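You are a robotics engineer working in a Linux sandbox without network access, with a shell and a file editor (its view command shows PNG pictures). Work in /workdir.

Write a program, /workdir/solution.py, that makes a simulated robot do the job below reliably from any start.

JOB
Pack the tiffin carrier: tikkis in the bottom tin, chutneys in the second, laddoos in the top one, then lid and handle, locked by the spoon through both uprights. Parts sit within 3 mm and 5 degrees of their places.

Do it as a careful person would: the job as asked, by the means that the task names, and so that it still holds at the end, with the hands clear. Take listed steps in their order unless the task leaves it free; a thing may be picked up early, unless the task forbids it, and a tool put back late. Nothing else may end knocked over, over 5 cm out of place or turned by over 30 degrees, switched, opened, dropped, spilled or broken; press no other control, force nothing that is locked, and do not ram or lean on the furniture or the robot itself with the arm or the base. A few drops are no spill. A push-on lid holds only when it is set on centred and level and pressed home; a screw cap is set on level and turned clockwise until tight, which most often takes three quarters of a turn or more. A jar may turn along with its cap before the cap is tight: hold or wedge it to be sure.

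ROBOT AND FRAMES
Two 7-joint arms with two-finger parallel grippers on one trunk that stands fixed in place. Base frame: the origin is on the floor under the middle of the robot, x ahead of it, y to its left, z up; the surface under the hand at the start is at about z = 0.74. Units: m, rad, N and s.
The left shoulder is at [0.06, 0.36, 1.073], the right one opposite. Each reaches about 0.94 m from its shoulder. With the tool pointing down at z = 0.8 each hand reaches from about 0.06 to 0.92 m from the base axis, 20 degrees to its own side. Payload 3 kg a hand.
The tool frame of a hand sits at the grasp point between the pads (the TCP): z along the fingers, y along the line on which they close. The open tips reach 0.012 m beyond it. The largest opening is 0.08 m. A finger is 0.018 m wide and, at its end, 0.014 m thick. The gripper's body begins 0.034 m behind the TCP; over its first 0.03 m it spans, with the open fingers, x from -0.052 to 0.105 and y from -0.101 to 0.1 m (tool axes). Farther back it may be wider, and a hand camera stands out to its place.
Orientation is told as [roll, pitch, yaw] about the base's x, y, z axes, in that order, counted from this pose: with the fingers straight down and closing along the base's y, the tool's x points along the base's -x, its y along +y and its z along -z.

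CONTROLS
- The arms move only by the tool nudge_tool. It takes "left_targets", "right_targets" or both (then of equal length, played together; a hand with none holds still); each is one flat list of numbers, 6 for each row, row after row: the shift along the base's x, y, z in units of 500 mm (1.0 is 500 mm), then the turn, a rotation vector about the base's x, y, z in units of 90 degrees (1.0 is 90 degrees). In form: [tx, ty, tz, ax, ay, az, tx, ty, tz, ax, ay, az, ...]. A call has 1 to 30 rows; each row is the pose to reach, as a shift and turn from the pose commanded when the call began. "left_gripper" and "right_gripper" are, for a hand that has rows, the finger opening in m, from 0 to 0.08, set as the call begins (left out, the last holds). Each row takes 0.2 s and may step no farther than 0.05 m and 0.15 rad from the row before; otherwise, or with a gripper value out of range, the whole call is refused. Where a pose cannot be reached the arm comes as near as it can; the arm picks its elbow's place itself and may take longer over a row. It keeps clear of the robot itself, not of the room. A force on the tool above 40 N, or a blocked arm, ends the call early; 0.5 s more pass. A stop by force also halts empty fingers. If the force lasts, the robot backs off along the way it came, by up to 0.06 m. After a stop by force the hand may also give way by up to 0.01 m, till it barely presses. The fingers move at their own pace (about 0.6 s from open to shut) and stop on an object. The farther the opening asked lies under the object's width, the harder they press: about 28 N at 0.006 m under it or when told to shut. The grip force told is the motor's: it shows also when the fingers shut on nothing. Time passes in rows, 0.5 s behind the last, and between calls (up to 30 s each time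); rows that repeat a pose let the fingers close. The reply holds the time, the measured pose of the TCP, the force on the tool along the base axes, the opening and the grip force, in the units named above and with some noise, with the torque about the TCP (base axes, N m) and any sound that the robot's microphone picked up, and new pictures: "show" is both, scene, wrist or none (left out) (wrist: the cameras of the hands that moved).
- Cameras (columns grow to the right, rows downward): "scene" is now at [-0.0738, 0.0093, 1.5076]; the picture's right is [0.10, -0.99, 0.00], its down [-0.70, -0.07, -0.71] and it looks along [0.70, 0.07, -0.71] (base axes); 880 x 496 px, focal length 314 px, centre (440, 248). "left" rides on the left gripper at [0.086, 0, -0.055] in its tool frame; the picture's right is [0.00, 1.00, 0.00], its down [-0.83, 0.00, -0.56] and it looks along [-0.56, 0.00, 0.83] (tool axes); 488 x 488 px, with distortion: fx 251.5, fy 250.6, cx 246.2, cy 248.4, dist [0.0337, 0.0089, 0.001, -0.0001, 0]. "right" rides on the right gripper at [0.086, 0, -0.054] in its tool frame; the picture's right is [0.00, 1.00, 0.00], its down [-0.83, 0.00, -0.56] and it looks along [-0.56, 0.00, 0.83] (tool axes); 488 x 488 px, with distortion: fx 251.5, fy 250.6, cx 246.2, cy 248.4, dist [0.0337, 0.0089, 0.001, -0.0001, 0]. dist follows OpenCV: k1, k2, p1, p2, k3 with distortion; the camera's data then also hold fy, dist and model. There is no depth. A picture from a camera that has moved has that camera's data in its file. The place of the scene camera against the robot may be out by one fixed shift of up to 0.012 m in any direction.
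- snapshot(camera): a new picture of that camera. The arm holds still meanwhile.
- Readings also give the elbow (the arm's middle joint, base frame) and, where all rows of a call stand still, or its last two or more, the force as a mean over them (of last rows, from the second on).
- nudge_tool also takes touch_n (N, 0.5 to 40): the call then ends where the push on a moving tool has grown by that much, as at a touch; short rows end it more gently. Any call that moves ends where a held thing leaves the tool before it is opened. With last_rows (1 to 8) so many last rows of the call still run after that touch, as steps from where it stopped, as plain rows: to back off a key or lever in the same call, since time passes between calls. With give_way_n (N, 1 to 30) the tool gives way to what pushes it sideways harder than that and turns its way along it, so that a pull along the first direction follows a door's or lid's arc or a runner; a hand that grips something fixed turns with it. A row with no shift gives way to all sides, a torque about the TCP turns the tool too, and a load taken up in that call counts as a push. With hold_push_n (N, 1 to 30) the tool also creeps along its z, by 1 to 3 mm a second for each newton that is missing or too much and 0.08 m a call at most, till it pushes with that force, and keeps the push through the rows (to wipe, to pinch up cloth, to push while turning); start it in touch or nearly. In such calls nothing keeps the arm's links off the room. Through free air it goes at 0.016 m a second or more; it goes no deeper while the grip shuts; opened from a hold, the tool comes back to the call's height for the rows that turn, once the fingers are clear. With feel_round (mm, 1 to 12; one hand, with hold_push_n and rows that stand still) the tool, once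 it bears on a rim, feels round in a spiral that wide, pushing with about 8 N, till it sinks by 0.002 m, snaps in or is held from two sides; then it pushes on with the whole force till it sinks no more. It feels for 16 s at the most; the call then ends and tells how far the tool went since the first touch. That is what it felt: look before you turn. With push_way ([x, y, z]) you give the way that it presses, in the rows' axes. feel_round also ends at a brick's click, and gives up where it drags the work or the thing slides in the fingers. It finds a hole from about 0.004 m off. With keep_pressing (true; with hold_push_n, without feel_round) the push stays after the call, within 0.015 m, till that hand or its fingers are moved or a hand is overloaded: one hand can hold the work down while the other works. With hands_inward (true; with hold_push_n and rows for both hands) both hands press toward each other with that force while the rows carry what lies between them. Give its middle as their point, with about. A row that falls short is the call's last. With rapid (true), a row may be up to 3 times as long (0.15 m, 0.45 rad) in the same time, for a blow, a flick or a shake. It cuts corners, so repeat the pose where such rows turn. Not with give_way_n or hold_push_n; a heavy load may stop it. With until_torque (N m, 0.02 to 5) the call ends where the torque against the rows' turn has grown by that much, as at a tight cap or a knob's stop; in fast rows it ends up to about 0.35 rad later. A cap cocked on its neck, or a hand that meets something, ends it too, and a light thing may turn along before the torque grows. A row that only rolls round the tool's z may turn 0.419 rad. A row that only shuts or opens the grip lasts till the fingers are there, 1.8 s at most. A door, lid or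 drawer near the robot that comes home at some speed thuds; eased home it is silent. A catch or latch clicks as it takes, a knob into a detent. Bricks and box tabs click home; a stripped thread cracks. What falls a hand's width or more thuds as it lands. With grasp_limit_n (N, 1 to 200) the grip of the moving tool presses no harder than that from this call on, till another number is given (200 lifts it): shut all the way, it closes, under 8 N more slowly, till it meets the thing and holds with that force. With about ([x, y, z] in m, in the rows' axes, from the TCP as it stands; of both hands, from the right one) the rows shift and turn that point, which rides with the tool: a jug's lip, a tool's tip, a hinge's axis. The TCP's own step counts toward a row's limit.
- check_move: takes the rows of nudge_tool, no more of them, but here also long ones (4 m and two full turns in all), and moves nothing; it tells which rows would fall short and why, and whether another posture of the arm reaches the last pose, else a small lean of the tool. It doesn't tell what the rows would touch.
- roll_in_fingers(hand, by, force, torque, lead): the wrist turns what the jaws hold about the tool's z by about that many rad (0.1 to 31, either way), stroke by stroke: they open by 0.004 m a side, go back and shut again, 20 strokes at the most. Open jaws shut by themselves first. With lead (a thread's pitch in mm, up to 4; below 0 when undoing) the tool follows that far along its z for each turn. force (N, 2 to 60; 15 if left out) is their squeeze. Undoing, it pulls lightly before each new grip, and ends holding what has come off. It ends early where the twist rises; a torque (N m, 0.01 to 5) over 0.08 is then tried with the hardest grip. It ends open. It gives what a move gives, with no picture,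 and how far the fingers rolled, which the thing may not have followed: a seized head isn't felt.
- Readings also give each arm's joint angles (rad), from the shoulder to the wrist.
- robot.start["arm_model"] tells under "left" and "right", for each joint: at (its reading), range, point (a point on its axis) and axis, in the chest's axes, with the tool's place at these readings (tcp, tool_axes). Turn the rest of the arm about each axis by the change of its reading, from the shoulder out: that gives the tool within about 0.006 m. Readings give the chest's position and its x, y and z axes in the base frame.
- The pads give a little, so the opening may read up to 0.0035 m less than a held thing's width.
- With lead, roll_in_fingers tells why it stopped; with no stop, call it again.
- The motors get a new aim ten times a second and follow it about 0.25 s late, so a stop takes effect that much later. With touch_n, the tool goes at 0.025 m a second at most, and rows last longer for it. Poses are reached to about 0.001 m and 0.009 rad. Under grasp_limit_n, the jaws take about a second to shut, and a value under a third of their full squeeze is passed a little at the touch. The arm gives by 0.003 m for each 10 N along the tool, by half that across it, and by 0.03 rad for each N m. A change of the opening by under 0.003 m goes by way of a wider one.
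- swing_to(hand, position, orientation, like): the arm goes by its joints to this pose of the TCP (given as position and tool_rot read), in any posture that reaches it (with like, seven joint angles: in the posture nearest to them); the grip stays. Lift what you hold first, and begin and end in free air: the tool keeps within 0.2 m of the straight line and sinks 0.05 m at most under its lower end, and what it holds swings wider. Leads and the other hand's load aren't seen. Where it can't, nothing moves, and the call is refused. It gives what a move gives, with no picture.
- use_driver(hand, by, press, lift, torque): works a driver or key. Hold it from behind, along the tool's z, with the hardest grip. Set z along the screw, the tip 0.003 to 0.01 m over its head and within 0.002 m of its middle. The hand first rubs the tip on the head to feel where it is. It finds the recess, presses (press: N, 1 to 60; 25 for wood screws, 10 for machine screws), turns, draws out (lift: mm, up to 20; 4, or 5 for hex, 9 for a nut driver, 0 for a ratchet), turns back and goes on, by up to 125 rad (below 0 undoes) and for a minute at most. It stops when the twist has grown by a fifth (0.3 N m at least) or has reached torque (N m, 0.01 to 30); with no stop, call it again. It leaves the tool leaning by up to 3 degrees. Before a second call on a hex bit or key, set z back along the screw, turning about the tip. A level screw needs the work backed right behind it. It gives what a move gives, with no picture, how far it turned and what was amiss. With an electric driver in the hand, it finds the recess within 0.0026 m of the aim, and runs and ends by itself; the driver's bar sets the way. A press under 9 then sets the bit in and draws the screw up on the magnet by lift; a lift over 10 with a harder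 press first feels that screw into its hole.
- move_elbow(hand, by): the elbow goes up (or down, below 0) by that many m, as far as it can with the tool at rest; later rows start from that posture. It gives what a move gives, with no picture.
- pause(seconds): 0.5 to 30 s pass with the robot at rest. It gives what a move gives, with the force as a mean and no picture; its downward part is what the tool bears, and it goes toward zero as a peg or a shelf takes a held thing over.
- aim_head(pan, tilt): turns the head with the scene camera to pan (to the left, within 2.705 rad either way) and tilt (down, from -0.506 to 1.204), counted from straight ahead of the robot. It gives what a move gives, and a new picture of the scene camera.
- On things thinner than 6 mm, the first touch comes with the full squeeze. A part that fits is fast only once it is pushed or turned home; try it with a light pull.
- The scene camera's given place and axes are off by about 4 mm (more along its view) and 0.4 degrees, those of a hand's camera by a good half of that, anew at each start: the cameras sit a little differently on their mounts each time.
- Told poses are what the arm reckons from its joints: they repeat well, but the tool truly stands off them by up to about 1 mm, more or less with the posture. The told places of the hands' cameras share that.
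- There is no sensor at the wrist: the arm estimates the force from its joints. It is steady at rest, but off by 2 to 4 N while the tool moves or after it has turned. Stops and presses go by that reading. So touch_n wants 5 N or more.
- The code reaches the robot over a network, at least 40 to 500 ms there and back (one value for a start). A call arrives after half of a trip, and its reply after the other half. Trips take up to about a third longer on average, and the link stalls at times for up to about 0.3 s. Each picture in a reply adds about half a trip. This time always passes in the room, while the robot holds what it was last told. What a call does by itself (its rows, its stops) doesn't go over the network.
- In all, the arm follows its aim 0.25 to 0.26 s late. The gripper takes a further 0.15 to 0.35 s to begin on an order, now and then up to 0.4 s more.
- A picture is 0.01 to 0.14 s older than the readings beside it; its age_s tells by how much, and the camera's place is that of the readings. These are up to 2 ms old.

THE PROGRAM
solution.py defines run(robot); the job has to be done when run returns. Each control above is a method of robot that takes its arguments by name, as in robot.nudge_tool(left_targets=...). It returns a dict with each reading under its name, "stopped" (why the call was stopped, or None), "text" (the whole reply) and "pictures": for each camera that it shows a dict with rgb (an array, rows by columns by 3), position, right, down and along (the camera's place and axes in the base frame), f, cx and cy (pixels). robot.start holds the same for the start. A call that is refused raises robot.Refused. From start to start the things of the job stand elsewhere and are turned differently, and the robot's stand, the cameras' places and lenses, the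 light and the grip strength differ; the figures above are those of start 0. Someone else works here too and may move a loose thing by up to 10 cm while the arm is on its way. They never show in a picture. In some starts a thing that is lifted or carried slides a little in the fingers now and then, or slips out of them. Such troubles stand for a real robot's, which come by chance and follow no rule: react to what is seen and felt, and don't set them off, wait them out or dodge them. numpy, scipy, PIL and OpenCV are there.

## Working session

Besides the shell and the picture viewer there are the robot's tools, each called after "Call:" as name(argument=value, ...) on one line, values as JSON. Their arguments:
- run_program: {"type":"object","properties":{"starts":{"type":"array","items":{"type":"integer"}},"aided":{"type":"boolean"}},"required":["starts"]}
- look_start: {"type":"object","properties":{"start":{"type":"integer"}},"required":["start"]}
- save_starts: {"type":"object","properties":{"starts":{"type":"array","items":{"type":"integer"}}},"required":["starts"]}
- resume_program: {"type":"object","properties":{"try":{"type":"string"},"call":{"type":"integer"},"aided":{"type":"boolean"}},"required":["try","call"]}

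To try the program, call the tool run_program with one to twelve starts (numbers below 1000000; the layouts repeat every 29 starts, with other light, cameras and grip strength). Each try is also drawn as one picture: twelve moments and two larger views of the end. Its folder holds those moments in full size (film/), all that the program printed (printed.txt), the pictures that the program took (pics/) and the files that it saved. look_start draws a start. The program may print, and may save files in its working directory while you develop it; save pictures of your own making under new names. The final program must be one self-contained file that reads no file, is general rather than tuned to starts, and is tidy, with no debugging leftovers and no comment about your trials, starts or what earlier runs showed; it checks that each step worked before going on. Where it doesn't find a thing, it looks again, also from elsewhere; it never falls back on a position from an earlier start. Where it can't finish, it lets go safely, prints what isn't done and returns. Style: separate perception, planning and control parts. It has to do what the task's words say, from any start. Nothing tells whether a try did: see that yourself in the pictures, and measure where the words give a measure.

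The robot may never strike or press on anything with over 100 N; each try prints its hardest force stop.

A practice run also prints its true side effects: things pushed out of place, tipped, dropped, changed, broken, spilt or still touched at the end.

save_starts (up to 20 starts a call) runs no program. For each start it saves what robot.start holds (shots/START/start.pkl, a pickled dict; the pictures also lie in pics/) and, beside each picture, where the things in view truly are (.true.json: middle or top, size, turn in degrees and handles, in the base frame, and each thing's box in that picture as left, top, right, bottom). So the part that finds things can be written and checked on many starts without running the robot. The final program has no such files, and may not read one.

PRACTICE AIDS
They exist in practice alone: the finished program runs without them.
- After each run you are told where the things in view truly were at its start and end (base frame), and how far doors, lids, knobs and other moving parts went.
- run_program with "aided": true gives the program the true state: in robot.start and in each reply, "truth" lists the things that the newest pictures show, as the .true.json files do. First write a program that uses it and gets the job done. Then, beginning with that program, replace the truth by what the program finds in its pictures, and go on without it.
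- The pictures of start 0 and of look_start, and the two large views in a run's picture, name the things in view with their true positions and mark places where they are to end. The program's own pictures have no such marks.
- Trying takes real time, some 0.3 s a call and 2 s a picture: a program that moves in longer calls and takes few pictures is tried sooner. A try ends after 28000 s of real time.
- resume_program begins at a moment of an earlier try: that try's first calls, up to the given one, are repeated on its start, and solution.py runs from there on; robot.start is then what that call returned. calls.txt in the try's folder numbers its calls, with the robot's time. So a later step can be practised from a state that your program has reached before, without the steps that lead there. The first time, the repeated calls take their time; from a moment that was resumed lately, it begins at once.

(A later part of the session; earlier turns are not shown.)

View /workdir/v/sv.png

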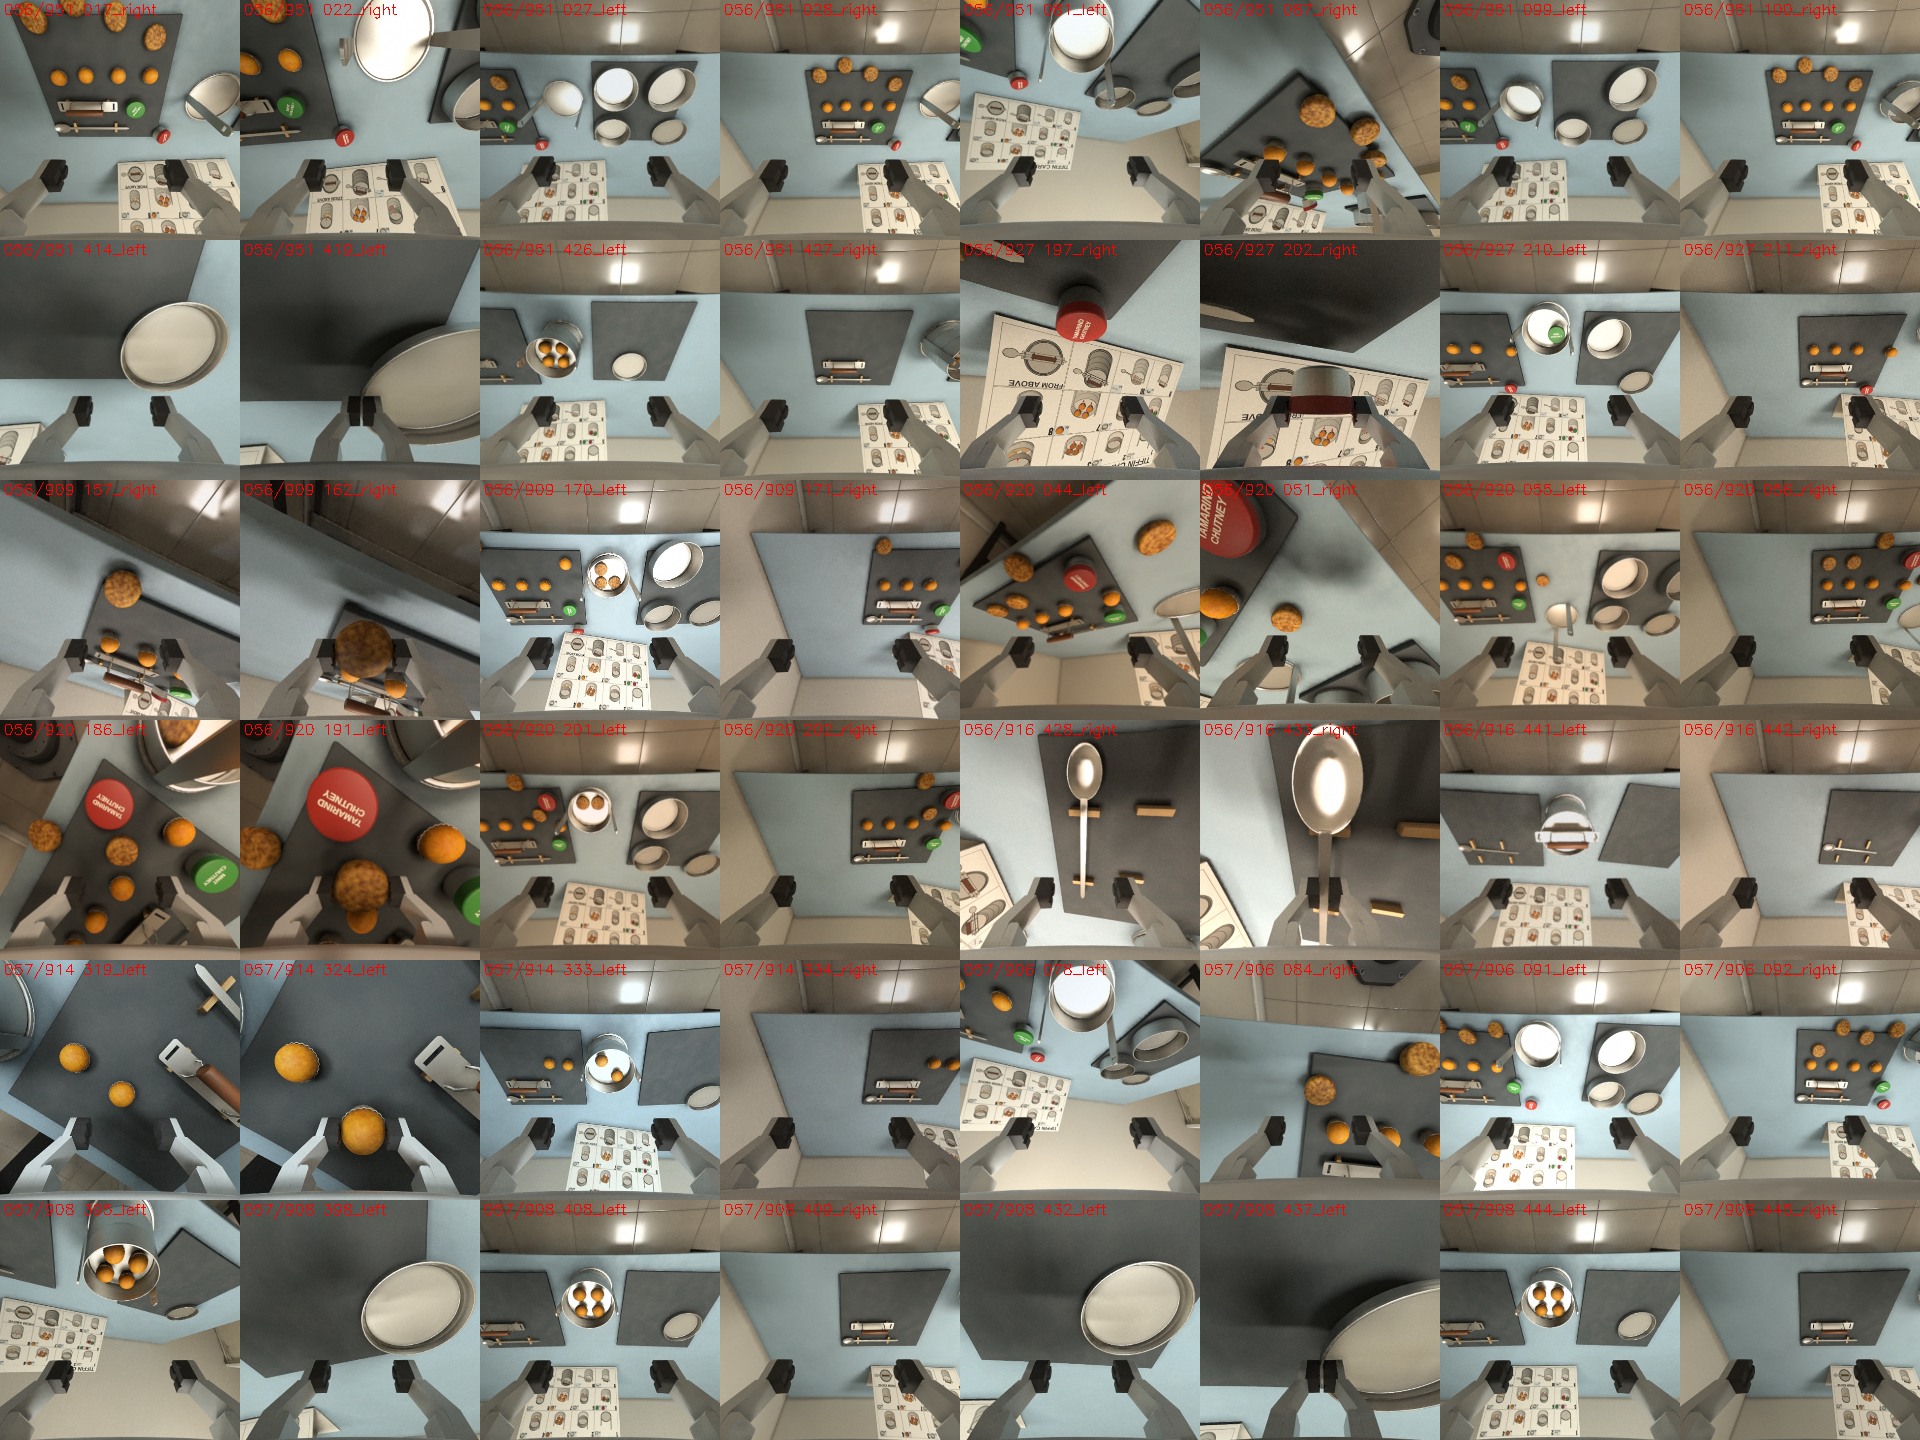

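View /workdir/runs/057_start908/film.png

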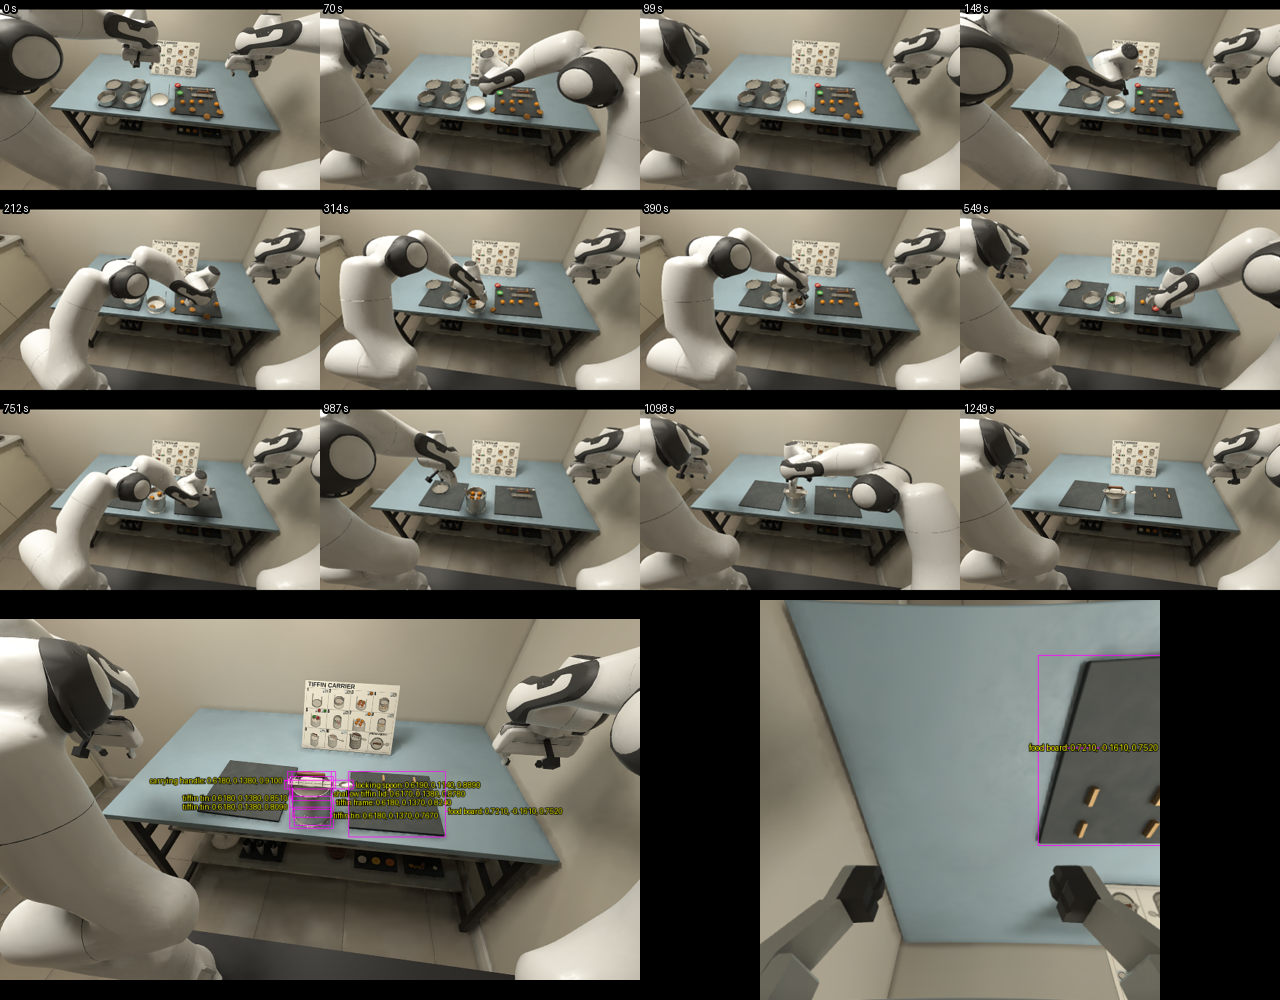

